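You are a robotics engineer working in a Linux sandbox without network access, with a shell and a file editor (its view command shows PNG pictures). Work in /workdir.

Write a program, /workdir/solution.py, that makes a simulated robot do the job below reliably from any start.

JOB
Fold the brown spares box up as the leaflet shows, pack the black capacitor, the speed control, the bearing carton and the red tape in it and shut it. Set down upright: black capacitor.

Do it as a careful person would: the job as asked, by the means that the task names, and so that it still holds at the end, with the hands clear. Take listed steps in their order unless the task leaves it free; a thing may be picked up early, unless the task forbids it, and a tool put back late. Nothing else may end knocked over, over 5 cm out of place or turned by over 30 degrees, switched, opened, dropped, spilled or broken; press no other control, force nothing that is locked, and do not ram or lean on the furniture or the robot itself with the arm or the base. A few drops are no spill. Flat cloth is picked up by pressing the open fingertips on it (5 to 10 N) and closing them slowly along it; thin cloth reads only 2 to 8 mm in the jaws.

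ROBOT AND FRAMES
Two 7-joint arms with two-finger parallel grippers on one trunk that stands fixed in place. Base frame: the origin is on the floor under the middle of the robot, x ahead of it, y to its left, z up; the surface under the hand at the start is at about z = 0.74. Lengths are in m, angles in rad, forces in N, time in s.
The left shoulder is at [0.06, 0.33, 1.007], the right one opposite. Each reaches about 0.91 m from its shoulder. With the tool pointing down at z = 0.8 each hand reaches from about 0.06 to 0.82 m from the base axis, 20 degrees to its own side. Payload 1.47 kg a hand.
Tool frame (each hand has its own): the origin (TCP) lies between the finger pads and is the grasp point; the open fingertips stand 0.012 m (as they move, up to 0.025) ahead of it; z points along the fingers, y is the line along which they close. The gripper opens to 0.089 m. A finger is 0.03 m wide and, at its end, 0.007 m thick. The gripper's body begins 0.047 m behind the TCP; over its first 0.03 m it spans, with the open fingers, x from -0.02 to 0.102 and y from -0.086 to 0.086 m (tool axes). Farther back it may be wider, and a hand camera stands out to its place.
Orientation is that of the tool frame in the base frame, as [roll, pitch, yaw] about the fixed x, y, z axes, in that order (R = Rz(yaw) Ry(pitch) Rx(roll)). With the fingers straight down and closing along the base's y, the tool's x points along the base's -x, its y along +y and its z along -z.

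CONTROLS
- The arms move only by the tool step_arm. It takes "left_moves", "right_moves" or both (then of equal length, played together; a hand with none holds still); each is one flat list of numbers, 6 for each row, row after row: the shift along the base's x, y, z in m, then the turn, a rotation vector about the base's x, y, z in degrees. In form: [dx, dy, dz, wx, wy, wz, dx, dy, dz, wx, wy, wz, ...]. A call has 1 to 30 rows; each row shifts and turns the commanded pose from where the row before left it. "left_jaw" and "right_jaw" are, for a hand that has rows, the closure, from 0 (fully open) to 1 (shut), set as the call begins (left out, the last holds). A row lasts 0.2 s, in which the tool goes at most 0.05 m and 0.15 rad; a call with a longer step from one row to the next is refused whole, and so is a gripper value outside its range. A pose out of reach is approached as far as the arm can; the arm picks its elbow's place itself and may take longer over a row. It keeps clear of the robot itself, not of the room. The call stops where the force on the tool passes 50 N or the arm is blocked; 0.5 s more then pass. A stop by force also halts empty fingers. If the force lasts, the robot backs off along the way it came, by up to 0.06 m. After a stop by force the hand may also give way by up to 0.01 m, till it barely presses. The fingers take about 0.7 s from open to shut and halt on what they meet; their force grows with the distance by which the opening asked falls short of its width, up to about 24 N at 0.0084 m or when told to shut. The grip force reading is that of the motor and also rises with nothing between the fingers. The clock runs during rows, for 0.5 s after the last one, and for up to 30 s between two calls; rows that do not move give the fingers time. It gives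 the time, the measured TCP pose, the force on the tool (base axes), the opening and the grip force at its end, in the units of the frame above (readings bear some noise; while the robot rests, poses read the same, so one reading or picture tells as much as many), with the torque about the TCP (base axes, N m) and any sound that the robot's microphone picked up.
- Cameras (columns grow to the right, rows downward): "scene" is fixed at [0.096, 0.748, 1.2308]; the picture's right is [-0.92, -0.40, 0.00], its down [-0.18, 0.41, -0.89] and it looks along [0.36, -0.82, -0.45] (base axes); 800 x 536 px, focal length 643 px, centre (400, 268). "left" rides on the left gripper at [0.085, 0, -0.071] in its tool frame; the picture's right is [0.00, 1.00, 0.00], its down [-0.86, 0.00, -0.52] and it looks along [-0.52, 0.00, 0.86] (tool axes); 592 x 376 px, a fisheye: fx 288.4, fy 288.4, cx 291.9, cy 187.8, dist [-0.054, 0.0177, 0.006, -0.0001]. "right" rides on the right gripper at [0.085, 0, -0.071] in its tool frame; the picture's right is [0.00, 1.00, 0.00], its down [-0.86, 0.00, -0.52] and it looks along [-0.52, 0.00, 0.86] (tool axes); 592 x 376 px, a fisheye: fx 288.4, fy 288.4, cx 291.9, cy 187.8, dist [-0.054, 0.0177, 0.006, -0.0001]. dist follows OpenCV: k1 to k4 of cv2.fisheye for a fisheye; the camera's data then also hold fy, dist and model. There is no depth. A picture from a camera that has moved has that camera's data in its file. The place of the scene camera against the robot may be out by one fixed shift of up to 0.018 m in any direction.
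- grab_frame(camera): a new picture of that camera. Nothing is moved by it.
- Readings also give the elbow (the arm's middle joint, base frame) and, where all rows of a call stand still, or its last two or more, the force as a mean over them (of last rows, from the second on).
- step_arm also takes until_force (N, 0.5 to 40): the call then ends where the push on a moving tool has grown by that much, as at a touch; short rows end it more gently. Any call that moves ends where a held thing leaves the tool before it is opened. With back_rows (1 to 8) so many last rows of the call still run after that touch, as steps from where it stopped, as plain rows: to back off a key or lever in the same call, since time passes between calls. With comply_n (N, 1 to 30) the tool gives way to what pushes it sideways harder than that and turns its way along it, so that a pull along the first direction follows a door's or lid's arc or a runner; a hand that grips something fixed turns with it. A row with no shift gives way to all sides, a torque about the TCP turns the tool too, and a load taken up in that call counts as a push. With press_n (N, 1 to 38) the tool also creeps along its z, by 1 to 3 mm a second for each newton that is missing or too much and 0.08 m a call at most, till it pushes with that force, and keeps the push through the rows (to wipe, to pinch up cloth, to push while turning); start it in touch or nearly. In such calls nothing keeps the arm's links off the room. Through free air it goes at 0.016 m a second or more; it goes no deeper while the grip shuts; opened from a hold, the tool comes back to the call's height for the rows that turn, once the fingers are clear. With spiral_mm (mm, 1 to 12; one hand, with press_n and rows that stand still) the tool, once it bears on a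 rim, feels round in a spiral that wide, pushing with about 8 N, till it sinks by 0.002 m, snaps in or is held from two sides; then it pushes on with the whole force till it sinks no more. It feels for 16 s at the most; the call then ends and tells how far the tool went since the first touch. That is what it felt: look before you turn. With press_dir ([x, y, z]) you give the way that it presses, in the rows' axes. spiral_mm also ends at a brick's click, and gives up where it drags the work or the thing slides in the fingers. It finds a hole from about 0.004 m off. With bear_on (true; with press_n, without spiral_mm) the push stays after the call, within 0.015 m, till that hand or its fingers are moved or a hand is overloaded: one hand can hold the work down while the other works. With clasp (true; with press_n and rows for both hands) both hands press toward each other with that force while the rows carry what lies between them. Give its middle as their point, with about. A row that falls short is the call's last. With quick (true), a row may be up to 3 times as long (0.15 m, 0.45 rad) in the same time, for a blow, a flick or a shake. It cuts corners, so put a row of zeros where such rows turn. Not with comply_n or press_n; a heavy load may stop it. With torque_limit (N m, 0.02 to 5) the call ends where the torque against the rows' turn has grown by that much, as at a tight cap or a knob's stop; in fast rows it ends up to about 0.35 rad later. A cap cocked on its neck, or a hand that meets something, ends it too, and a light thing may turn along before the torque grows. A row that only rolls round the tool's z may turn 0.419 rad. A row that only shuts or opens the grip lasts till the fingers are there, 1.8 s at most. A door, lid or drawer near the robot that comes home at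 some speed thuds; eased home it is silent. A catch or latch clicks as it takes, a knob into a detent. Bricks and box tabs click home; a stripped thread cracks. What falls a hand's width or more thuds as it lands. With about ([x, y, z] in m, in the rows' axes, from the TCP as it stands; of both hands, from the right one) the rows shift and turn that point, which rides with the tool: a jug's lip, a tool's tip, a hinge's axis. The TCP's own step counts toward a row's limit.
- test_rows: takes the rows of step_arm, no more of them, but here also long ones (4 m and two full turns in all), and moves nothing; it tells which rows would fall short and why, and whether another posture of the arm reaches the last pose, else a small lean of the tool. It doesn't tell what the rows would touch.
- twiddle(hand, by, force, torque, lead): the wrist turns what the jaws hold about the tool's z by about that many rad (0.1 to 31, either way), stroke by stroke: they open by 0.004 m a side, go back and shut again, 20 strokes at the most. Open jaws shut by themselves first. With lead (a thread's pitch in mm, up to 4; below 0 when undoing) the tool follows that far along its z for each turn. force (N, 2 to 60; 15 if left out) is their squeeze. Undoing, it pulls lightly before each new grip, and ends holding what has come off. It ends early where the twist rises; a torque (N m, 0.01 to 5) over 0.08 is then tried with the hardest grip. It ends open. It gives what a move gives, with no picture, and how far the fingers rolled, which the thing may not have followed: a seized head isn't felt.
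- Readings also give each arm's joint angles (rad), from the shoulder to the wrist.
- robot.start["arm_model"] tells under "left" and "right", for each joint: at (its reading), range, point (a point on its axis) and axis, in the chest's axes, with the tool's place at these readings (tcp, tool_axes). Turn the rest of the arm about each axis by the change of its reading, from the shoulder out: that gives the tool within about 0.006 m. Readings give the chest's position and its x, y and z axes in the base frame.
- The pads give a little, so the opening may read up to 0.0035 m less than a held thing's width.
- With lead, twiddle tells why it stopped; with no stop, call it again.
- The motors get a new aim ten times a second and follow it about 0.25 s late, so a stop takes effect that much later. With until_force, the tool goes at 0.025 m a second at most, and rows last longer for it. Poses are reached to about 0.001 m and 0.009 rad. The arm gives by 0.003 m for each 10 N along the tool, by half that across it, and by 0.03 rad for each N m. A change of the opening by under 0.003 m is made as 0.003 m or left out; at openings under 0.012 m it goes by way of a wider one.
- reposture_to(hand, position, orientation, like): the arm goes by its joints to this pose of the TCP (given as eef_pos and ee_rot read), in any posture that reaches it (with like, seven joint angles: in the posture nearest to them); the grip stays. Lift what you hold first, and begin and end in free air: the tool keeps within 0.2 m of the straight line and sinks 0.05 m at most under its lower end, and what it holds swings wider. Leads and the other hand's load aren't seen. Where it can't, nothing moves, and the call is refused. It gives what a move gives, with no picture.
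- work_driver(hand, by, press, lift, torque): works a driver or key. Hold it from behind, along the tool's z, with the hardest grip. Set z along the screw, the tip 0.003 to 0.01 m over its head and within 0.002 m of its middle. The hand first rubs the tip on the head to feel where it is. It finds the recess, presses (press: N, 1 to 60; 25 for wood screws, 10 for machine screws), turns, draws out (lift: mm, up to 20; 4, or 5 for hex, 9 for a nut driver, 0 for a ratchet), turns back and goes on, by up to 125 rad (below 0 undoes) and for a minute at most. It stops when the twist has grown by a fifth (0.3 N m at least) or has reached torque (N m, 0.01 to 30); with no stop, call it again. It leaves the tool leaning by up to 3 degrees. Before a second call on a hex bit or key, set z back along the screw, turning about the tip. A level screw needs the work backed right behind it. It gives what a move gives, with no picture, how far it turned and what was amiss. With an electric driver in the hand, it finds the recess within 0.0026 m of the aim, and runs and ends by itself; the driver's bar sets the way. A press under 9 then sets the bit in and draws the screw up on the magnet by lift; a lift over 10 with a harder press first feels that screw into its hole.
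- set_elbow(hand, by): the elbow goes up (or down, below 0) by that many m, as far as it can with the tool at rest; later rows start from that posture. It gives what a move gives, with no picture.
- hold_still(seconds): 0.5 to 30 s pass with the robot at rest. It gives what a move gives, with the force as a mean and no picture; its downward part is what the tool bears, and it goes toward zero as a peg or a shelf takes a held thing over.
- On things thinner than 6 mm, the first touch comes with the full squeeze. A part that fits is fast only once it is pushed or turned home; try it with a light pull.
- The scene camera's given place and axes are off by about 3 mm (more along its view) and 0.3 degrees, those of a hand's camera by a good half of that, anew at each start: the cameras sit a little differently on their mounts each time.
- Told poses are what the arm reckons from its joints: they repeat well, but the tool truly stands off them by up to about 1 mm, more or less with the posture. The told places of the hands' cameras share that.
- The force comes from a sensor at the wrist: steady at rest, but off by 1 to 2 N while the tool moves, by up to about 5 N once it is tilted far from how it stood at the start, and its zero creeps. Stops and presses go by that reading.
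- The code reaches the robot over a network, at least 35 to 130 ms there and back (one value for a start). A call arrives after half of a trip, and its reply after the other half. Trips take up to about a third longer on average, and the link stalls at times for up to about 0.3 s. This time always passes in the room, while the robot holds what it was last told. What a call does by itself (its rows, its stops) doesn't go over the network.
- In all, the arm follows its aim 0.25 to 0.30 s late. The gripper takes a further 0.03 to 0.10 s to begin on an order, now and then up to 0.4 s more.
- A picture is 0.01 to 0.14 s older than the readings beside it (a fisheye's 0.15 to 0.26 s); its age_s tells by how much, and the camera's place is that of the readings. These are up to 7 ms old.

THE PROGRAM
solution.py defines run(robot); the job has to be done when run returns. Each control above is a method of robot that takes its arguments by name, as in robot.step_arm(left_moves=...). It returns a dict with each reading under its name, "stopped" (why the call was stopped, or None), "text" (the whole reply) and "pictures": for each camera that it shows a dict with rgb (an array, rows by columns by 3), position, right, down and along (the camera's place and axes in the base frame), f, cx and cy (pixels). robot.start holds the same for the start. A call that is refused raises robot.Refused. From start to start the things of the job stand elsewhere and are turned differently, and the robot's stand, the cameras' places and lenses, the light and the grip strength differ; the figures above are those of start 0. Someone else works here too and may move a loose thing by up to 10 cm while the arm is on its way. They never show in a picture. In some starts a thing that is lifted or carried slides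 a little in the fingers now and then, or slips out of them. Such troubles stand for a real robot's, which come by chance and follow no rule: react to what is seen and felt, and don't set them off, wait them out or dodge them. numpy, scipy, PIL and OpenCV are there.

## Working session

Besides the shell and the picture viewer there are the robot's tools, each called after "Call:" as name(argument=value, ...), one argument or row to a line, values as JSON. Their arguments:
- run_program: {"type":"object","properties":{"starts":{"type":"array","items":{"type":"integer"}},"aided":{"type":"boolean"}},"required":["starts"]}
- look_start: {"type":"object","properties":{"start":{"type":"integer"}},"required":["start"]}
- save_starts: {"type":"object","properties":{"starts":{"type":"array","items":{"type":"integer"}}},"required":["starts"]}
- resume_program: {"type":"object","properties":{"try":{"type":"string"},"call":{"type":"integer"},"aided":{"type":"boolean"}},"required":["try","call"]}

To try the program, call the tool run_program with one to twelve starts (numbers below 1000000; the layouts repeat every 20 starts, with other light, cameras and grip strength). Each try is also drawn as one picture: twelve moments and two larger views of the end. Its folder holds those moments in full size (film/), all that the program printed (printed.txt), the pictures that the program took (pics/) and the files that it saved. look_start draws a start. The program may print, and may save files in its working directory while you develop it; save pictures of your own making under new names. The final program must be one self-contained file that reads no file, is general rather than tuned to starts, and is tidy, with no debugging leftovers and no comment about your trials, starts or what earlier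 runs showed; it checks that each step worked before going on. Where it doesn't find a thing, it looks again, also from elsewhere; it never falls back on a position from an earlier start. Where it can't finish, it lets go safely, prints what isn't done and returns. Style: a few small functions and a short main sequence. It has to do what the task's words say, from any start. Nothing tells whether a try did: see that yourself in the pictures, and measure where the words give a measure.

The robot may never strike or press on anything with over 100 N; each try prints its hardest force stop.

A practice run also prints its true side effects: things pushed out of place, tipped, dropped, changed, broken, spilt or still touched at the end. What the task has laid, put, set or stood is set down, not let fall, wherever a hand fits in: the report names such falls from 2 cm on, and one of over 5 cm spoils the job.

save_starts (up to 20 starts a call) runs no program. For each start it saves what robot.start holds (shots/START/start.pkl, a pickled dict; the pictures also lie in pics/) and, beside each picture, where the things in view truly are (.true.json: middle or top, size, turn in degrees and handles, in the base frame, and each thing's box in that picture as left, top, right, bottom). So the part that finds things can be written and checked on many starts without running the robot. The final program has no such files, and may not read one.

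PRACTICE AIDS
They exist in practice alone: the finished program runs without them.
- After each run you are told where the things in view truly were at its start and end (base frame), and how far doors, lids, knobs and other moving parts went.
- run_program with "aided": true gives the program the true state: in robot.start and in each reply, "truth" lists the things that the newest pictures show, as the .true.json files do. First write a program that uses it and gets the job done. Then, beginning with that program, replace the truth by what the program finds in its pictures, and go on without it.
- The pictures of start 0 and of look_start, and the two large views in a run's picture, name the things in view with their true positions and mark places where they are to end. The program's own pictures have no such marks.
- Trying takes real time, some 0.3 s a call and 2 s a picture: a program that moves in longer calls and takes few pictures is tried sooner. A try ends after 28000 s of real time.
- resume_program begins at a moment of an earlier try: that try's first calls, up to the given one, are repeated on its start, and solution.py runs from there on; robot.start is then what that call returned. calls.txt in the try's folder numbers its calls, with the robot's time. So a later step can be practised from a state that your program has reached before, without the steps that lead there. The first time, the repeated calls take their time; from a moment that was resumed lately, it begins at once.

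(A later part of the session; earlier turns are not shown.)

```bash
cd /workdir && ls && wc -l p/*.py && ls runs | tail -8
```

```text
__pycache__
ds.py
ed.py
kin.py
lay.py
mall.sh
mk.sh
mk2.sh
mock.py
mont.py
p
pics
rs.sh
runs
scan1.py
scan2.py
scan3.py
shots
solution.py
src
start0
tile.py
tools.py
tr.sh
v
vall.sh
vitem.py
vre.py
vshow.py
vsp.py
vt.py
vtrack.py
  259 p/a_motion.py
  140 p/b_model.py
  241 p/b_sight.py
  144 p/b_track.py
  320 p/c_fold.py
   77 p/d_pack.py
   14 p/dev_r.py
   35 p/dev_t1.py
   20 p/dev_t2.py
   92 p/dev_truth.py
   81 p/e_main.py
 1423 total
052_start15
052_start6
053_start6
054_start20
055_start14
055_start35
055_start38
055_start4
```

```bash
cd /workdir && cat p/a_motion.py p/b_model.py
```

```text
"""Fold the spares box, pack it and shut it.

Lengths are in mm and angles in degrees. A pose is a pair: the point where the shut fingertips
meet and the tool's axes, both in the base frame.
"""
import re
from contextlib import suppress
from functools import cached_property

import cv2
import numpy as np
from scipy.ndimage import binary_closing, binary_opening
from scipy.spatial import KDTree
from scipy.spatial.transform import Rotation

X, Y, Z = np.eye(3)
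V, U = np.eye(2)
TABLE = 740.0
TIP = 24.7
OPEN = 88.8


class Trouble(Exception):
    """A step has not gone as it should."""


# ---------------------------------------------------------------- geometry

def unit(vector):
    return np.asarray(vector, float) / np.linalg.norm(vector, axis=-1, keepdims=True)


def polar(angle):
    return np.array([np.cos(np.radians(angle)), np.sin(np.radians(angle))])


def heading(vector):
    return np.degrees(np.arctan2(vector[1], vector[0]))


def wrap(angle, period=360):
    return (angle + period / 2) % period - period / 2


def rot(axis, angle):
    return Rotation.from_rotvec(unit(axis) * angle, degrees=True).as_matrix()


def lifted(pose, height):
    return pose[0] + height * Z, pose[1]


class Frame:
    """Level axes on the table: u along the given heading, v across it, z up."""

    def __init__(self, x, y, yaw, mirrored=False):
        self.origin, self.yaw = np.array([x, y, TABLE]), yaw
        u = np.r_[polar(yaw), 0]
        self.axes = np.c_[np.cross(u, Z) * (-1 if mirrored else 1), u, Z]

    def at(self, point):
        return self.origin + np.asarray(point, float) @ self.axes.T

    def of(self, point):
        return (point - self.origin) @ self.axes

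    def tool(self, point, camera, lean=(0, 0), gap=0, face=(0, 0)):
        """The fingertips at a point, the hand's camera to one side, the wrist leaning toward v and u.

        With face, the point is meant for the spot that lies so far from the fingertips' middle.
        """
        z = -self.axes @ unit([*np.tan(np.radians(lean)), 1])
        x = self.axes[:, :2] @ camera
        x = unit(x - Z * (x @ z) / z[2])
        y = np.cross(z, x)
        aside = np.linalg.norm(face) * np.sign(y @ self.axes[:, :2] @ face)
        drawn_back = np.interp(gap, [0, 22, 45, 67, 78, 89], [0, -0.7, 0.9, 5, 8.1, 12])
        return self.at(point) - y * aside + z * drawn_back, np.c_[x, y, z]

    def swung(self, pose, pivot, outward, angle):
        """A pose that rides on a panel, which folds up about a crease through the pivot."""
        turn, pivot = rot(np.cross(self.axes[:, :2] @ outward, Z), angle), self.at(pivot)
        return pivot + turn @ (pose[0] - pivot), turn @ pose[1]


# ---------------------------------------------------------------- moving

class Hand:
    def __init__(self, arms, name, shoulder):
        self.arms, self.name, self.shoulder = arms, name, np.array(shoulder, float)
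        self.aim, self.loaded = self.pose, False

    def reading(self, what):
        return np.array(self.arms.reply[f"{self.name}_{what}"])

    @property
    def pose(self):
        axes = Rotation.from_euler("xyz", self.reading("ee_rot")).as_matrix()
        return self.reading("eef_pos") * 1e3 + axes[:, 2] * TIP, axes

    @property
    def force(self):
        return self.reading("contact_force")

    @property
    def opening(self):
        return self.reading("opening") * 1e3

    def unfold(self, pose):
        """A pose as six numbers between which the wrist can turn without meeting its end stops."""
        point, axes = pose
        lean = np.cross(-Z, axes[:, 2])
        lean *= np.arccos(np.clip(-axes[2, 2], -1, 1)) / (np.linalg.norm(lean) + 1e-12)
        outward = heading(point[:2] - self.shoulder)
        roll = outward + wrap(heading(Rotation.from_rotvec(-lean).apply(axes[:, 0])) - outward)
        return np.r_[point, lean[:2], np.radians(roll)]

    def go(self, *poses, gap=None, **options):
        """Move on from the last commanded pose, so that a push is kept up."""
        if gap is not None:
            options[self.name + "_jaw"], self.loaded = float(np.clip(1 - gap / OPEN, 0, 1)), False
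        return self.arms.go({self: poses}, **options)

    def fly(self, *poses, gap=None):
        """Move quickly through free air."""
        self.go(*poses, gap=gap, step=45)
        self.aim = self.pose

    def reach(self, pose, gap=0, over=85):
        """Come down on a pose from a safe height over the table."""
        self.fly(lifted(pose, max(TABLE + over - pose[0][2], 10)), gap=gap)
        self.go(pose, step=20)
        self.aim = self.pose

    def feel(self, *poses, newtons=4):
        """Move gently and tell whether something was touched on the way."""
        return not self.go(*poses, step=4, until_force=newtons)

    def jaws(self, gap):
        self.go(self.aim, gap=gap)

    def pinch(self, thinnest, thickest, what):
        self.jaws(0)
        if not thinnest <= self.opening <= thickest:
            raise Trouble(f"no hold on the {what}")
        self.loaded = True

    def straighten(self, pose):
        """Take the arm's plain posture, elbow up, if it has drifted from that."""
        point, axes = pose
        swing = -np.sign(self.shoulder[1]) * np.radians(heading(point[:2] - self.shoulder))
        plain = np.array([swing, 0.2, 0, 2, 0, 1, swing])
        if np.abs(self.reading("joint angles") - plain)[[0, 2, 4, 6]].max() > 0.6:
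            with suppress(self.arms.robot.Refused):
                self.arms.reply = self.arms.robot.reposture_to(
                    hand=self.name, position=((point - TIP * axes[:, 2]) / 1e3).tolist(),
                    orientation=Rotation.from_matrix(axes).as_euler("xyz").tolist(), like=plain.tolist())
        self.aim = self.pose

    def view(self, x, y, roll=0):
        """The pose, to this hand's side of (x, y), from which its camera looks down on that place."""
        y = min(y - 190, 40) if self.name == "right" else y + 150
        return Frame(np.clip(x, 470, 560), y, roll - 90).tool([0, 0, 240], -V, (8, 0))

    def hold_down(self, pose, newtons):
        """Press the fingertips straight down on the card, making up for the arm's give."""
        self.reach(lifted(pose, 8))
        point, axes = pose
        zero = self.force
        give = 0.25 * unit(np.r_[self.shoulder - point[:2], 0]) - 0.55 * Z
        self.go(pose, (point + newtons * give, axes), step=4)
        for _ in range(3):
            push = self.force - zero
            if abs(push[2] - newtons) < 0.2 * newtons and np.hypot(*push[:2]) < 0.15 * newtons:
                break
            self.go((self.aim[0] + (newtons - push[2]) * give + 0.5 * np.r_[push[:2], 0], axes), step=4)


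class Arms:
    def __init__(self, robot):
        self.robot, self.reply = robot, robot.hold_still(seconds=0.5)
        self.left, self.right = Hand(self, "left", (60, 330)), Hand(self, "right", (60, -330))
        self.working, self.mounts, self.clicks = self.right, np.zeros((3, 6)), 0

    def wait(self, seconds):
        self.reply = self.robot.hold_still(seconds=seconds)

    @staticmethod
    def between(start, goal, step, turn=0.14):
        """Poses for each hand, a row apart, that lead from start to goal."""
        ends = {hand: (hand.unfold(start[hand]), hand.unfold(goal[hand])) for hand in goal}
        count = 1
        for a, b in ends.values():
            way, angle = np.linalg.norm((b - a)[:3]), np.linalg.norm((b - a)[3:5]) + abs(b[5] - a[5])
            count = max(count, int(np.ceil(max(way / step, (way + TIP * angle) / 48, angle / turn))))
        for share in np.arange(1, count + 1) / count:
            mixed = {hand: a + share * (b - a) for hand, (a, b) in ends.items()}
            yield {hand: (m[:3], Rotation.from_rotvec([*m[3:5], 0]).as_matrix() @ rot(Z, np.degrees(m[5])) @ rot(X, 180))
                   for hand, m in mixed.items()}

    def play(self, rows, options):
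        moves = {}
        for hand in rows[0]:
            poses = [hand.aim] + [row[hand] for row in rows]
            moves[hand.name + "_moves"] = np.ravel([
                np.r_[(p1 - p0 - TIP * (r1 - r0)[:, 2]) / 1e3, Rotation.from_matrix(r1 @ r0.T).as_rotvec(degrees=True)]
                for (p0, r0), (p1, r1) in zip(poses, poses[1:])]).tolist()
        self.reply = self.robot.step_arm(**moves, **options)
        self.clicks += self.reply["text"].count("click")
        for hand in rows[0]:
            hand.aim = hand.pose if "out of reach" in self.reply["text"] else rows[-1][hand]
        if self.reply["stopped"]:
            self.left.aim, self.right.aim = self.left.pose, self.right.pose

    def go(self, ways, step=10, turn=0.14, squeezing=False, **options):
        """Lead each hand through its poses. False means that a touch ended the move, as asked."""
        self.working = next(iter(ways))
        holding = {hand: hand.aim for hand in (self.left, self.right) if hand not in ways}
        rows = [{hand: hand.aim for hand in ways}]
        for goal in zip(*ways.values()):
            rows += self.between(rows[-1], dict(zip(ways, goal)), step, turn)
        rows = rows[1:]
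        while rows:
            self.play(rows[:30], options)
            stopped = self.reply["stopped"]
            yielded = re.search(r"row (\d+) .*held thing left", self.reply["text"])
            short = re.search(r"out of reach.*?row (\d+)", self.reply["text"])
            if yielded and squeezing:
                rows = [row | holding for row in rows[int(yielded[1]) - 1:]]
            elif stopped and "until_force" in options and not yielded:
                return False
            elif stopped:
                raise Trouble(stopped)
            elif short and any(np.linalg.norm(hand.pose[0] - pose[0]) > 12 for hand, pose in rows[int(short[1]) - 1].items()):
                raise Trouble("a pose is out of reach")
            else:
                rows = rows[int(short[1]) if short else 30:]
            if rows and (yielded or short):
                rows[:1] = self.between({hand: hand.aim for hand in rows[0]}, rows[0], 45)
        return True

    def let_go(self):
        """Set down what is held, free the fingers and draw them back, the hand that worked last first."""
        for hand in sorted((self.left, self.right), key=lambda hand: hand is not self.working):
            hand.aim = hand.pose
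            with suppress(Trouble):
                if hand.loaded and hand.opening > 12:
                    hand.feel(lifted(hand.aim, TABLE - hand.aim[0][2]), newtons=3)
            with suppress(Trouble):
                if hand.aim[0][2] < TABLE + 225:
                    hand.jaws(hand.opening + 25 * (hand.opening > 1))
                    hand.go((hand.aim[0] - 60 * hand.aim[1][:, 2], hand.aim[1]), squeezing=True)

    def withdraw(self, hands, x, y, roll=0):
        """Lift the hands clear, shut them and take them to where their cameras look down on (x, y)."""
        self.go({hand: [lifted(hand.aim, max(TABLE + 130 - hand.aim[0][2], 0))] for hand in hands}, step=45, squeezing=True)
        self.go({hand: [hand.view(x, y, roll)] for hand in hands}, step=45, **{hand.name + "_jaw": 1 for hand in hands})
        for hand in hands * (roll == 0):
            hand.straighten(hand.aim)


# ---------------------------------------------------------------- the box and the spares

CARD = 2.6
BALANCE, DRAG = 60, 180  # the flat blank's centre of friction and how far its friction spreads
BACK_CREASE = (0, 81.6, CARD / 2)
SIDES = {"near": 1, "far": -1}
ENDS = {"front": -1, "back": 1}

# Each thing's colour, and its length, width and height as it stands and as it may come to lie.
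LOOKS = {
    "board": ("blue", [(170, 200, 12)]),
    "red tape": ("red", [(54, 54, 19)]),
    "bearing carton": ("orange", [(40, 40, 25), (40, 25, 40)]),
    "speed control": ("white", [(45, 45, 24)]),
    "black capacitor": ("black", [(47, 20, 32), (47, 32, 20), (32, 20, 47)]),
}
# Each spare's place (v, u) in the box.
SPARES = {"speed control": (-42, 34), "red tape": (42, 32), "bearing carton": (-42, -26), "black capacitor": (42, -29)}


class Thing:
    """A thing as it was seen: its frame, how high it stands, its size and whether print shows on top."""

    def __init__(self, name, values, size, lettered=False):
        self.name, self.frame, self.foot, self.size, self.lettered = name, Frame(*values[:3]), values[3], size, lettered
        self.corners = self.frame.at([(v * size[1] / 2, u * size[0] / 2, 0) for v in (-1, 1) for u in (-1, 1)])

    @property
    def standing(self):
        return self.size == LOOKS[self.name][1][0]

    def width(self, yaw):
        """How wide it is across this heading."""
        return self.size[int(abs(wrap(yaw - self.frame.yaw, 180)) < 45)]

    def distance(self, points):
        """How far points keep from it, seen from above."""
        return np.linalg.norm(np.maximum(np.abs(self.frame.of(points)[..., 1::-1]) - np.divide(self.size[:2], 2), 0), axis=-1)


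def cut_blank():
    """Each panel's parent, a point on its crease, its direction from there and its outline.

    All are given as (v, u) on the flat blank, with v toward the robot and u toward the lid.
    """
    def strip(parent, u0, half0, u1, half1):
        return parent, (0, u0), np.sign(u1) * U, [(-half0, u0), (-half1, u1), (half1, u1), (half0, u0)]

    panels = {
        "floor": strip(None, -81.3, 96.5, 81.6, 96.5),
        "front": strip("floor", -81.3, 97, -129.6, 97),
        "top": strip("front", -129.6, 95, -136.1, 95),
        "inner": strip("top", -136.1, 93, -182, 90.5),
        "back": strip("floor", 81.6, 97, 129.6, 97),
        "lid": strip("back", 129.6, 91.8, 282.6, 91.8),
        "flap": strip("lid", 282.6, 86, 323, 75),
    }
    ear = [(99, 78.2), (99, 136), (131.5, 136), (141.5, 116), (141.5, 78.2)]
    wing = [(91.8, 137.6), (100, 138.6), (107, 143.6), (116, 153.6), (125, 166.6), (131.5, 180.6), (131.5, 260.6), (91.8, 276.6)]
    for side, s in SIDES.items():
        panels[side] = "floor", (96.5 * s, 0), s * V, np.multiply([(96.5, -78.2), (143.5, -78.2), (143.5, 78.2), (96.5, 78.2)], (s, 1))
        panels[side + " wing"] = "lid", (91.8 * s, 0), s * V, np.multiply(wing, (s, 1))
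        for end, e in ENDS.items():
            panels[f"{side} {end} ear"] = side, (0, 78.2 * e), e * U, np.multiply(ear, (s, e))
    return panels


PANELS = cut_blank()


def on_lid(back, lid, along, inward):
    """(u, z) of a point so far along the lid from its crease and so far off its plane."""
    return np.array(BACK_CREASE[1:]) + 48 * polar(back) + along * polar(back + lid) + inward * polar(back + lid + 90)


class Box:
    """What is known of the box: where it lies, how far each crease is folded, what is around it."""

    def __init__(self, arms, place, edge):
        self.place, self.edge, self.board = place, edge, None
        self.angles = dict.fromkeys(PANELS, 0.0)
        self.set_down, self.pictures = set(), []
        self.lid_side = 1 if polar(place[2])[1] < 0 else -1
        self.front_hand, self.lid_hand = (arms.left, arms.right)[::self.lid_side]

    @property
    def frame(self):
        return Frame(*self.place, mirrored=self.lid_side < 0)

    @property
    def rightward(self):
        """The box's frame with u to the robot's right, on whichever side the lid is."""
        return Frame(*self.place + (0, 0, 90 - 90 * self.lid_side))

    @property
    def overhang(self):
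        """How far the flat near side stands out over the table's edge."""
        return self.edge - self.rightward.at([143.5, 25, 0])[0]

    @property
    def wanted_overhang(self):
        return np.clip((self.edge - 170) / 3, 20, 35)

    @property
    def work_place(self):
        x = max(self.edge + 102, 450)
        return x, max(self.board.corners[:, 1].max() + 322 + 22 * self.lid_side, 500 - 0.6 * x), -90 * self.lid_side

    @property
    def middle_place(self):
        return max(self.edge + 108, 460), max(self.board.corners[:, 1].max() + 195, 155), 14 - 90 * self.lid_side

    def is_at(self, place):
        return np.abs(self.place - place).max() < 15

    @property
    def walls(self):
        """What stands up from the open box: the tray's walls, the back ears, the wings and the flap."""
        strips = [(0, -77, 10, 196), (0, 278, 12, 170)]
        strips += [(s * v, *rest) for s in (-1, 1) for v, *rest in ((97, 0, 160, 4), (68, 78, 4, 58), (118, 215, 110, 16))]
        return [Thing("wall", [*self.frame.at([v, u, 0])[:2], self.place[2], 0], (length, width, 48)) for v, u, length, width in strips]

    @property
    def clear(self):
        """The height at which a spare passes over the walls, and over the flap if that lies in the way."""
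        return max(on_lid(self.angles["back"], self.angles["lid"], 153, 42)[1] * (self.lid_side > 0), 50) + 18

    def ground(self, points):
        """How high a thing at these points would stand: on the board, the tray's floor, the open lid or the table."""
        v, u, _ = np.moveaxis(self.frame.of(points), -1, 0)
        on_card = (np.abs(v) < 97) & (u > -81) & (u < 280)
        card = CARD + np.maximum(u - BACK_CREASE[1], 0) * polar(self.angles["back"])[1]
        return np.where(on_card, card, 12.0 * (self.board.distance(points) == 0) if self.board else 0.0)

    @property
    def ease(self):
        """The lean toward the robot that the front hand needs to reach the front wall."""
        return np.clip((np.linalg.norm(self.frame.at([0, -40, 0])[:2] - self.front_hand.shoulder) - 690) / 3.2, 0, 24)
```

```bash
cd /workdir && cat p/c_fold.py
```

```text
# ---------------------------------------------------------------- folding the tray

def push_to_edge(arms, box):
    """One push on the blank's far edge, where it both squares the blank and brings it to the table's edge."""
    frame, hand = box.frame, arms.left
    distance = lambda spot: np.linalg.norm(frame.at([*spot, 0])[:2] - hand.shoulder)
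    missing, askew = box.wanted_overhang - box.overhang, frame.axes[0, 1]

    def outcome(spot, travel):
        turn = travel * (spot[1] - BALANCE) / (DRAG ** 2 + (spot[1] - BALANCE) ** 2)
        return turn, (missing - travel + turn * (spot[1] - 25 * box.lid_side)) ** 2 + (110 * (askew - turn)) ** 2

    spots = [(-92, -160), (-80, 303)] + [(-143, u) for u in range(-100, 101, 10)] + [(-131.5, u) for u in (195, 220, 245)]
    pushes = [(spot, travel) for spot in spots if distance(spot) < 780 for travel in range(3, 330, 3)]
    if not pushes:
        raise Trouble("the blank is out of reach")
    (v, u), travel = min(pushes, key=lambda push: outcome(*push)[1])
    travel = min(travel, 85)
    turn = -box.lid_side * np.degrees(outcome((v, u), travel)[0])
    point, axes = frame.tool([v - 7, u, 0], box.lid_side * U, (np.clip((distance((v, u)) - 630) / 6, 8, 25), 0), face=6 * V)
    arms.withdraw([arms.right], 480, -40)
    hand.reach((point + 9 * Z, axes))
    hand.feel((point - 8 * Z, axes), newtons=3)
    point[2] = hand.pose[0][2] + 0.2
    hand.go((point, axes), (point + (travel + 7) * rot(Z, turn / 2) @ frame.axes[:, 0], rot(Z, turn) @ axes), step=6)
    hand.go((hand.aim[0] + frame.axes @ [-3, 0, 6], hand.aim[1]))


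def dodge(frame):
    """How far the right hand has to lean to the right to keep its wrist off the left shoulder."""
    for lean in range(int(np.clip(12 + frame.origin @ (-0.13, 0.25, 0), 0, 24)), 27):
        point, axes = frame.tool([156, 22 + lean, 0], -U, (27, lean))
        if np.linalg.norm((point - 270 * axes[:, 2])[:2] - (60, 330)) > 215:
            break
    return lean


def under_near_side(frame, v, z, lean=27):
    return frame.tool([v, 22 + dodge(frame), z], -U, (lean, dodge(frame)), face=-6 * V)


def get_under_near_side(hand, frame):
    hand.reach(under_near_side(frame, 151, 18))
    if hand.feel(under_near_side(frame, 151, -16), newtons=6):
        raise Trouble("no room under the near side")


def crease_far_side(arms, box):
    """Hold the far side flat and swing the rest of the blank up, so that its edge stands off the table."""
    frame, hand = box.rightward, arms.right
    arms.left.hold_down(frame.tool([-122, 15, 6], -V, (-5, -27)), 22)
    get_under_near_side(hand, frame)
    arc = [under_near_side(frame, *(240 * polar(angle) + (-112, -17))) for angle in np.linspace(0, 47, 7)]
    hand.go(*arc, step=15)
    arms.wait(6)
    hand.go(*arc[::-1], under_near_side(frame, 151, -16), step=25)
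    hand.fly(under_near_side(frame, 156, 40))


def fold_near_side(arms, box):
    """Fold the side well past upright and keep it there a while, as the card springs back."""
    frame, hand = box.rightward, arms.right
    hold_floor(arms, arms.left, frame, 2 + dodge(frame))
    get_under_near_side(hand, frame)
    path = [(139, -15), (130, -2), (122, 9), (112, 18), (100, 27), (90, 33, 25), (78, 30, 20), (70, 22, 20), (67, 17, 20)]
    hand.go(*[under_near_side(frame, *point) for point in path], step=6)
    arms.wait(10)
    hand.go(under_near_side(frame, 85, 40, 20), under_near_side(frame, 120, 55, 20), step=15)


def pinch_near_side(hand, frame):
    """Take the near side between the fingers; gives the grip's pose in any frame."""
    grip = lambda frame: frame.tool([96.5, 0, 25], -U, (0, 20))
    hand.reach(grip(frame), gap=40)
    hand.pinch(1, 6, "near side")
    return grip


def move_to_work_place(arms, box):
    """Slide the blank wholly onto the table, clear of the board and within reach of both hands."""
    grip = pinch_near_side(arms.right, box.rightward)
    box.place = np.array(box.work_place)
    arms.right.go(grip(box.rightward), step=12)
    arms.right.jaws(40)


def hold_floor(arms, hand, frame, u=5):
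    if hand is arms.right:
        hand.hold_down(frame.tool([50, 25, 9], V, (19, 14)), 25)
    else:
        hand.hold_down(frame.tool([-35, u, 5], -V, (0, -27)), 25)


def fold_far_side(arms, box):
    frame, hand = box.rightward, arms.left
    behind = lambda v, z: frame.tool([v - 15, 0, z + 2.5], -V, (0, -25))
    hold_floor(arms, arms.right, frame)
    hand.reach(behind(-150, 4))
    path = [(-91.5 - 47 * polar(angle)[0], 47 * polar(angle)[1] - 14) for angle in (23, 35, 50, 70, 90)]
    hand.go(*[behind(*point) for point in path + [(-78, 30), (-70, 22), (-66, 15)]], step=5)
    arms.wait(10)
    hand.go(behind(-85, 40), behind(-115, 55), step=15)


def fold_ear(arms, box, side, end):
    """Sweep an ear inward with the back of one finger, then squeeze it flat against its side."""
    frame, end = box.rightward, end * box.lid_side
    hand, helper = (arms.right, arms.left) if side == end == 1 else (arms.left, arms.right)
    first, last = (10, 10) if hand is arms.right else (-5, -22) if end > 0 else (-22, -22)
    jaws = lambda v, u, z, lean=first, gap=60: frame.tool([side * v, end * u, z], -U, (0, lean), gap)
    hold_floor(arms, helper, frame)
    hand.reach(jaws(162, 137, 16), gap=60)
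    hand.go(jaws(136, 138, 16), jaws(114, 132, 16), jaws(97, 115, 19), jaws(91, 92, 24),
            jaws(92, 74, 23, (first + last) / 2), jaws(97, 61, 20, last), step=12, squeezing=True)
    hand.go(jaws(97, 59, 20, last, 8), gap=8, step=0.6, squeezing=True)
    hand.go(jaws(68, 59, 20, last), gap=60, step=9, squeezing=True)
    hand.go(jaws(68, 64, 68, last), step=15, squeezing=True)


def crease_front(arms, box):
    """Lift the tray by its near side so that a finger fits under the front panels, and swing them up."""
    frame, hand, helper = box.frame, box.front_hand, box.lid_hand
    finger = lambda out, z: frame.tool([55, -81.5 - out, z], -V, (0, -45), face=6 * U)
    arc = [finger(*86 * polar(angle)) for angle in (7.5, 15, 30, 45, 60, 75, 88)]
    grip = pinch_near_side(helper, frame)(frame)
    hand.reach(finger(122, 12))
    helper.go(lifted(grip, 40))
    if hand.feel(arc[0]):
        raise Trouble("the tray has not come up")
    hand.go(arc[1])
    helper.feel(lifted(grip, -10), newtons=8)
    hand.go(*arc[2:], step=8)
    hand.go(*arc[:1:-1], finger(120, 35), step=20)
    helper.jaws(40)


def at_front(box, u, z, lean=0, gap=0, face=0):
    """A pose of the front hand over the box's middle line, its wrist leaning away from the lid."""
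    ease = box.ease * max(1 - lean / 25, 0)
    return box.frame.tool([0, u, z + 12 * polar(ease)[1]], -V, (ease, -lean), gap, face * U)


def crease_wall_top(arms, box):
    """Stand the front panels up against the ears and bend the outer ones over, then let all spring back."""
    hand, finger = box.front_hand, lambda u, z, lean: at_front(box, u, z, lean, face=6)
    hand.reach(finger(-201, 30, 41))
    hand.go(*[finger(*((86 + angle / 10) * polar(180 - angle) + (-81.5, 0)), 45 - angle / 5) for angle in range(20, 91, 14)])
    hand.go(*[finger(*((45 - angle / 9) * polar(90 - angle) + (-81.5, 50)), 27 - angle / 3) for angle in range(15, 76, 15)],
            finger(-48, 42, 0), step=7)
    arms.wait(4)
    hand.go(finger(-52, 66, 10), finger(-75, 78, 30), finger(-130, 72, 45), step=15)


def roll_front(arms, box):
    """Raise the front wall, roll its inner wall over the ears and squeeze the tabs into the slots."""
    frame, hand = box.frame, box.front_hand
    finger = lambda u, z, lean: at_front(box, u, z, lean, 40, 26)
    jaws = lambda u, z, lean=0: at_front(box, u, z, lean)
    box.lid_hand.hold_down(frame.tool([0, 40, 7], -V, (-10, 28)), 20)
    if box.angles["top"] + box.angles["inner"] < 45:
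        crease_wall_top(arms, box)
    hand.reach(finger(-135, 66, 45), gap=40)
    hand.go(finger(-85, 72, 42), finger(-55, 72, 36), squeezing=True)
    hand.go(finger(-48, 60, 25), finger(-46, 48, 15), finger(-43, 38, 8), finger(-40, 25, 0), step=5, squeezing=True)
    hand.go(jaws(-72, 22), gap=24, step=8, squeezing=True)
    hand.go(jaws(-72, 7), step=4, squeezing=True)
    hand.go(jaws(-77, 7), jaws(-82, 7), gap=0, step=2, squeezing=True)
    for _ in range(6):
        if hand.opening > 10.5:
            hand.go(jaws(-83, 10, 5), jaws(-78, 6), jaws(-83, 6, -2), step=2, turn=0.03, squeezing=True)
    wall = frame.of(hand.pose[0])[1] + 2
    hand.go(jaws(wall, 8), gap=30, step=2, squeezing=True)
    hand.fly(jaws(wall, 62))
    hand.jaws(0)
    hand.feel(jaws(wall, 38), newtons=18)


# ---------------------------------------------------------------- folding the lid

def pinch_front(box):
    """Take the front wall between the fingers; gives the grip's pose in any frame."""
    ease = box.ease
    grip = lambda frame: frame.tool([0, -78, 24], -V, (ease, 0), 9)
    box.front_hand.reach(grip(box.frame), gap=40)
    box.front_hand.pinch(6, 13, "front wall")
    return grip


def move_to_middle(arms, box):
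    """Slide the tray to where both hands reach its sides, but keep room to the board."""
    grip = pinch_front(box)
    box.place = np.array(box.middle_place)
    box.front_hand.go(grip(box.frame), turn=0.05)
    box.front_hand.jaws(40)


def behind_lid(frame, u, z, lean=45):
    return frame.tool([0, u, z], -V, (0, lean), face=-6 * U)


def raise_back(arms, box, angle):
    """Tip the tray forward to get a finger under the lid's end, and swing the back wall up by it."""
    frame, hand = box.frame, box.lid_hand
    length = 201 + 40 * max(polar(box.angles["flap"])[0], 0)
    grip = lifted(pinch_front(box)(frame), -3)
    arc = [behind_lid(frame, *((length - 17) * polar(a) + (83, 1))) for a in np.linspace(20, angle, 7)]
    hand.reach(behind_lid(frame, length + 100, 50), over=130)
    box.front_hand.go(*[frame.swung(grip, (0, -82.6, 0), U, pitch) for pitch in (5, 11, 17)])
    hand.go(behind_lid(frame, length + 55, 50), step=15)
    arms.go({box.front_hand: [frame.swung(grip, (0, -82.6, 0), U, 8), grip], hand: arc[:2]})
    hand.go(*arc[2:], step=20)
    arms.wait(3)
    hand.go(*arc[::-1], behind_lid(frame, length + 105, 60), step=25)
    hand.fly(behind_lid(frame, length + 105, 220, 20))
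    box.front_hand.go(lifted(grip, 3))
    box.front_hand.jaws(40)


def along_lid(frame, v, u, slant=0):
    """Fingers that lie in the plane of the flat lid and point toward the tray."""
    z, x = -frame.axes[:, :2] @ polar(90 - slant), -frame.axes[:, :2] @ polar(-slant)
    return frame.at([v, u, CARD / 2]), np.c_[x, np.cross(z, x), z]


def fold_wing(arms, box, side):
    """Turn a wing in, but not so far that it loses its spring: that is what keeps the lid shut."""
    frame, hand = box.frame, box.lid_hand

    def wing(angle, out=0, up=0):
        point, axes = frame.swung(along_lid(frame, side * 116, 247, 6 * (side > 0)), (side * 91.8, 0, CARD / 2), side * V, angle)
        return frame.swung((point + frame.axes @ [side * out, up / 6, up], axes), BACK_CREASE, U, box.angles["back"])

    bent = box.angles["near wing" if side > 0 else "far wing"]
    pinch_front(box)
    hand.fly(wing(bent, 42, 100), wing(bent, 42), gap=60)
    hand.go(wing(bent), step=15)
    hand.pinch(1, 6, "wing")
    hand.go(*map(wing, np.linspace(bent, 76, 4)), step=15)
    hand.go(wing(55, 4), wing(40, 10, 45), wing(20, 10, 110), gap=60, step=25, squeezing=True)
    box.front_hand.jaws(40)


def fold_flap(arms, box):
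    """Turn the flap in while laying the lid back on the table, then press it flat on the lid."""
    frame, hand, back = box.frame, box.lid_hand, box.angles["back"]
    flap = lambda u, angle, back: frame.swung(
        frame.swung(along_lid(frame, 0, u), (0, 282.6, CARD / 2), U, angle), BACK_CREASE, U, back)
    pad = lambda u, z: frame.tool([0, 282.6 + u, z], -V, gap=54, face=27 * U)
    bent = box.angles["flap"]
    pinch_front(box)
    hand.fly(lifted(flap(345, bent, back), 50), flap(345, bent, back), gap=60)
    hand.go(flap(300, bent, back), step=20)
    hand.pinch(1, 6, "flap")
    hand.go(*[flap(300, bent + (95 - bent) * share, back * (1 - share)) for share in np.linspace(0.2, 1, 5)], step=15)
    hand.go(pad(0, 19), gap=54, step=14, squeezing=True)
    hand.go(pad(-8, 24), pad(-16, 24), pad(-25, 17), pad(-29, 8), pad(-30, 2), step=7, squeezing=True)
    arms.wait(3)
    hand.go(pad(-22, 30), pad(-5, 55), pad(10, 90), step=15, squeezing=True)
    box.front_hand.jaws(40)


# ---------------------------------------------------------------- shutting

def crease_lid(arms, box):
    """Swing the lid half shut and let it back, after which it stands up by itself."""
    frame, hand = box.frame, box.lid_hand
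    box.front_hand.hold_down(frame.tool([0, -84, 52], -U, (0, -15)), 15)
    arc = [behind_lid(frame, *(184 * polar(angle) + (83, 1))) for angle in (4.3, 18, 30, 45, 60, 75, 90)]
    arc += [behind_lid(frame, *on_lid(90, angle, 136, -1.5), 30) for angle in (15, 30, 40, 50)]
    hand.reach(behind_lid(frame, 298, 14), over=140)
    hand.go(*arc, step=20)
    arms.wait(8)
    hand.go(*arc[:2:-1], step=25)
    hand.fly(behind_lid(frame, 230, 240, 20))


def tuck_wings(arms, box):
    """Press both wings in from the sides and lower the lid by them till they are between the walls."""
    frame, back, lid = box.frame, box.angles["back"], box.angles["lid"]
    hands = {arms.right: 1, arms.left: -1}

    def beside(side, u, z):
        return frame.tool([side * 165, u + 130 * side * box.lid_side, z], side * V, (8, 0))

    def clasp(*points, step):
        arms.go({hand: [frame.tool([side * (v + 15), *spot], side * V, (side * spread, lean)) for v, spot, spread, lean in points]
                 for hand, side in hands.items()}, step=step)

    start = on_lid(back, lid, 90, 6)
    for hand, side in hands.items():
        point, axes = beside(side, start[0], 175)
        hand.fly((hand.aim[0], axes), (point, axes), gap=0)
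    clasp((140, start, -4, -15), step=40)
    clasp(*[(91 + 40 * polar(angle)[0], on_lid(back, lid, 90, 40 * polar(angle)[1] - 18), 2, -15) for angle in (35, 50, 70, 88)],
          (87, on_lid(back, lid, 90, 22), 8, -15), step=6)
    lowered = []
    for total in np.linspace(back + lid, 160, 9):
        upright = np.interp(total, [back + lid, 125], [back, 89])
        lowered.append((87, on_lid(upright, total - upright, 90, 22), 8, np.interp(total, [80, 160], [-15, -5])))
    clasp(*lowered, step=10)
    clasp((112, lowered[-1][1], 4, -5), step=6)
    arms.go({hand: [beside(side, 0, 80)] for hand, side in hands.items()}, step=40)


def press_lid_shut(arms, box):
    """One finger guides the flap in behind the front wall while the other presses the lid home."""
    frame, hand = box.frame, box.lid_hand
    guide = lambda u: frame.tool([0, u - 14, 57], -U, (0, -22))
    top = lambda lid: frame.tool([0, *on_lid(90, lid, 108, -3.5)], -V, (0, 20))
    box.front_hand.reach(guide(-110), over=150)
    box.front_hand.go(guide(-68))
    hand.reach(top(box.angles["lid"] - 8), over=170)
    if hand.feel(top(70), top(80), newtons=14):
        raise Trouble("the flap catches")
    box.front_hand.go(guide(-120), step=25)
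    hand.feel(top(96), newtons=9)
    arms.wait(10)
    hand.go(top(80))
```

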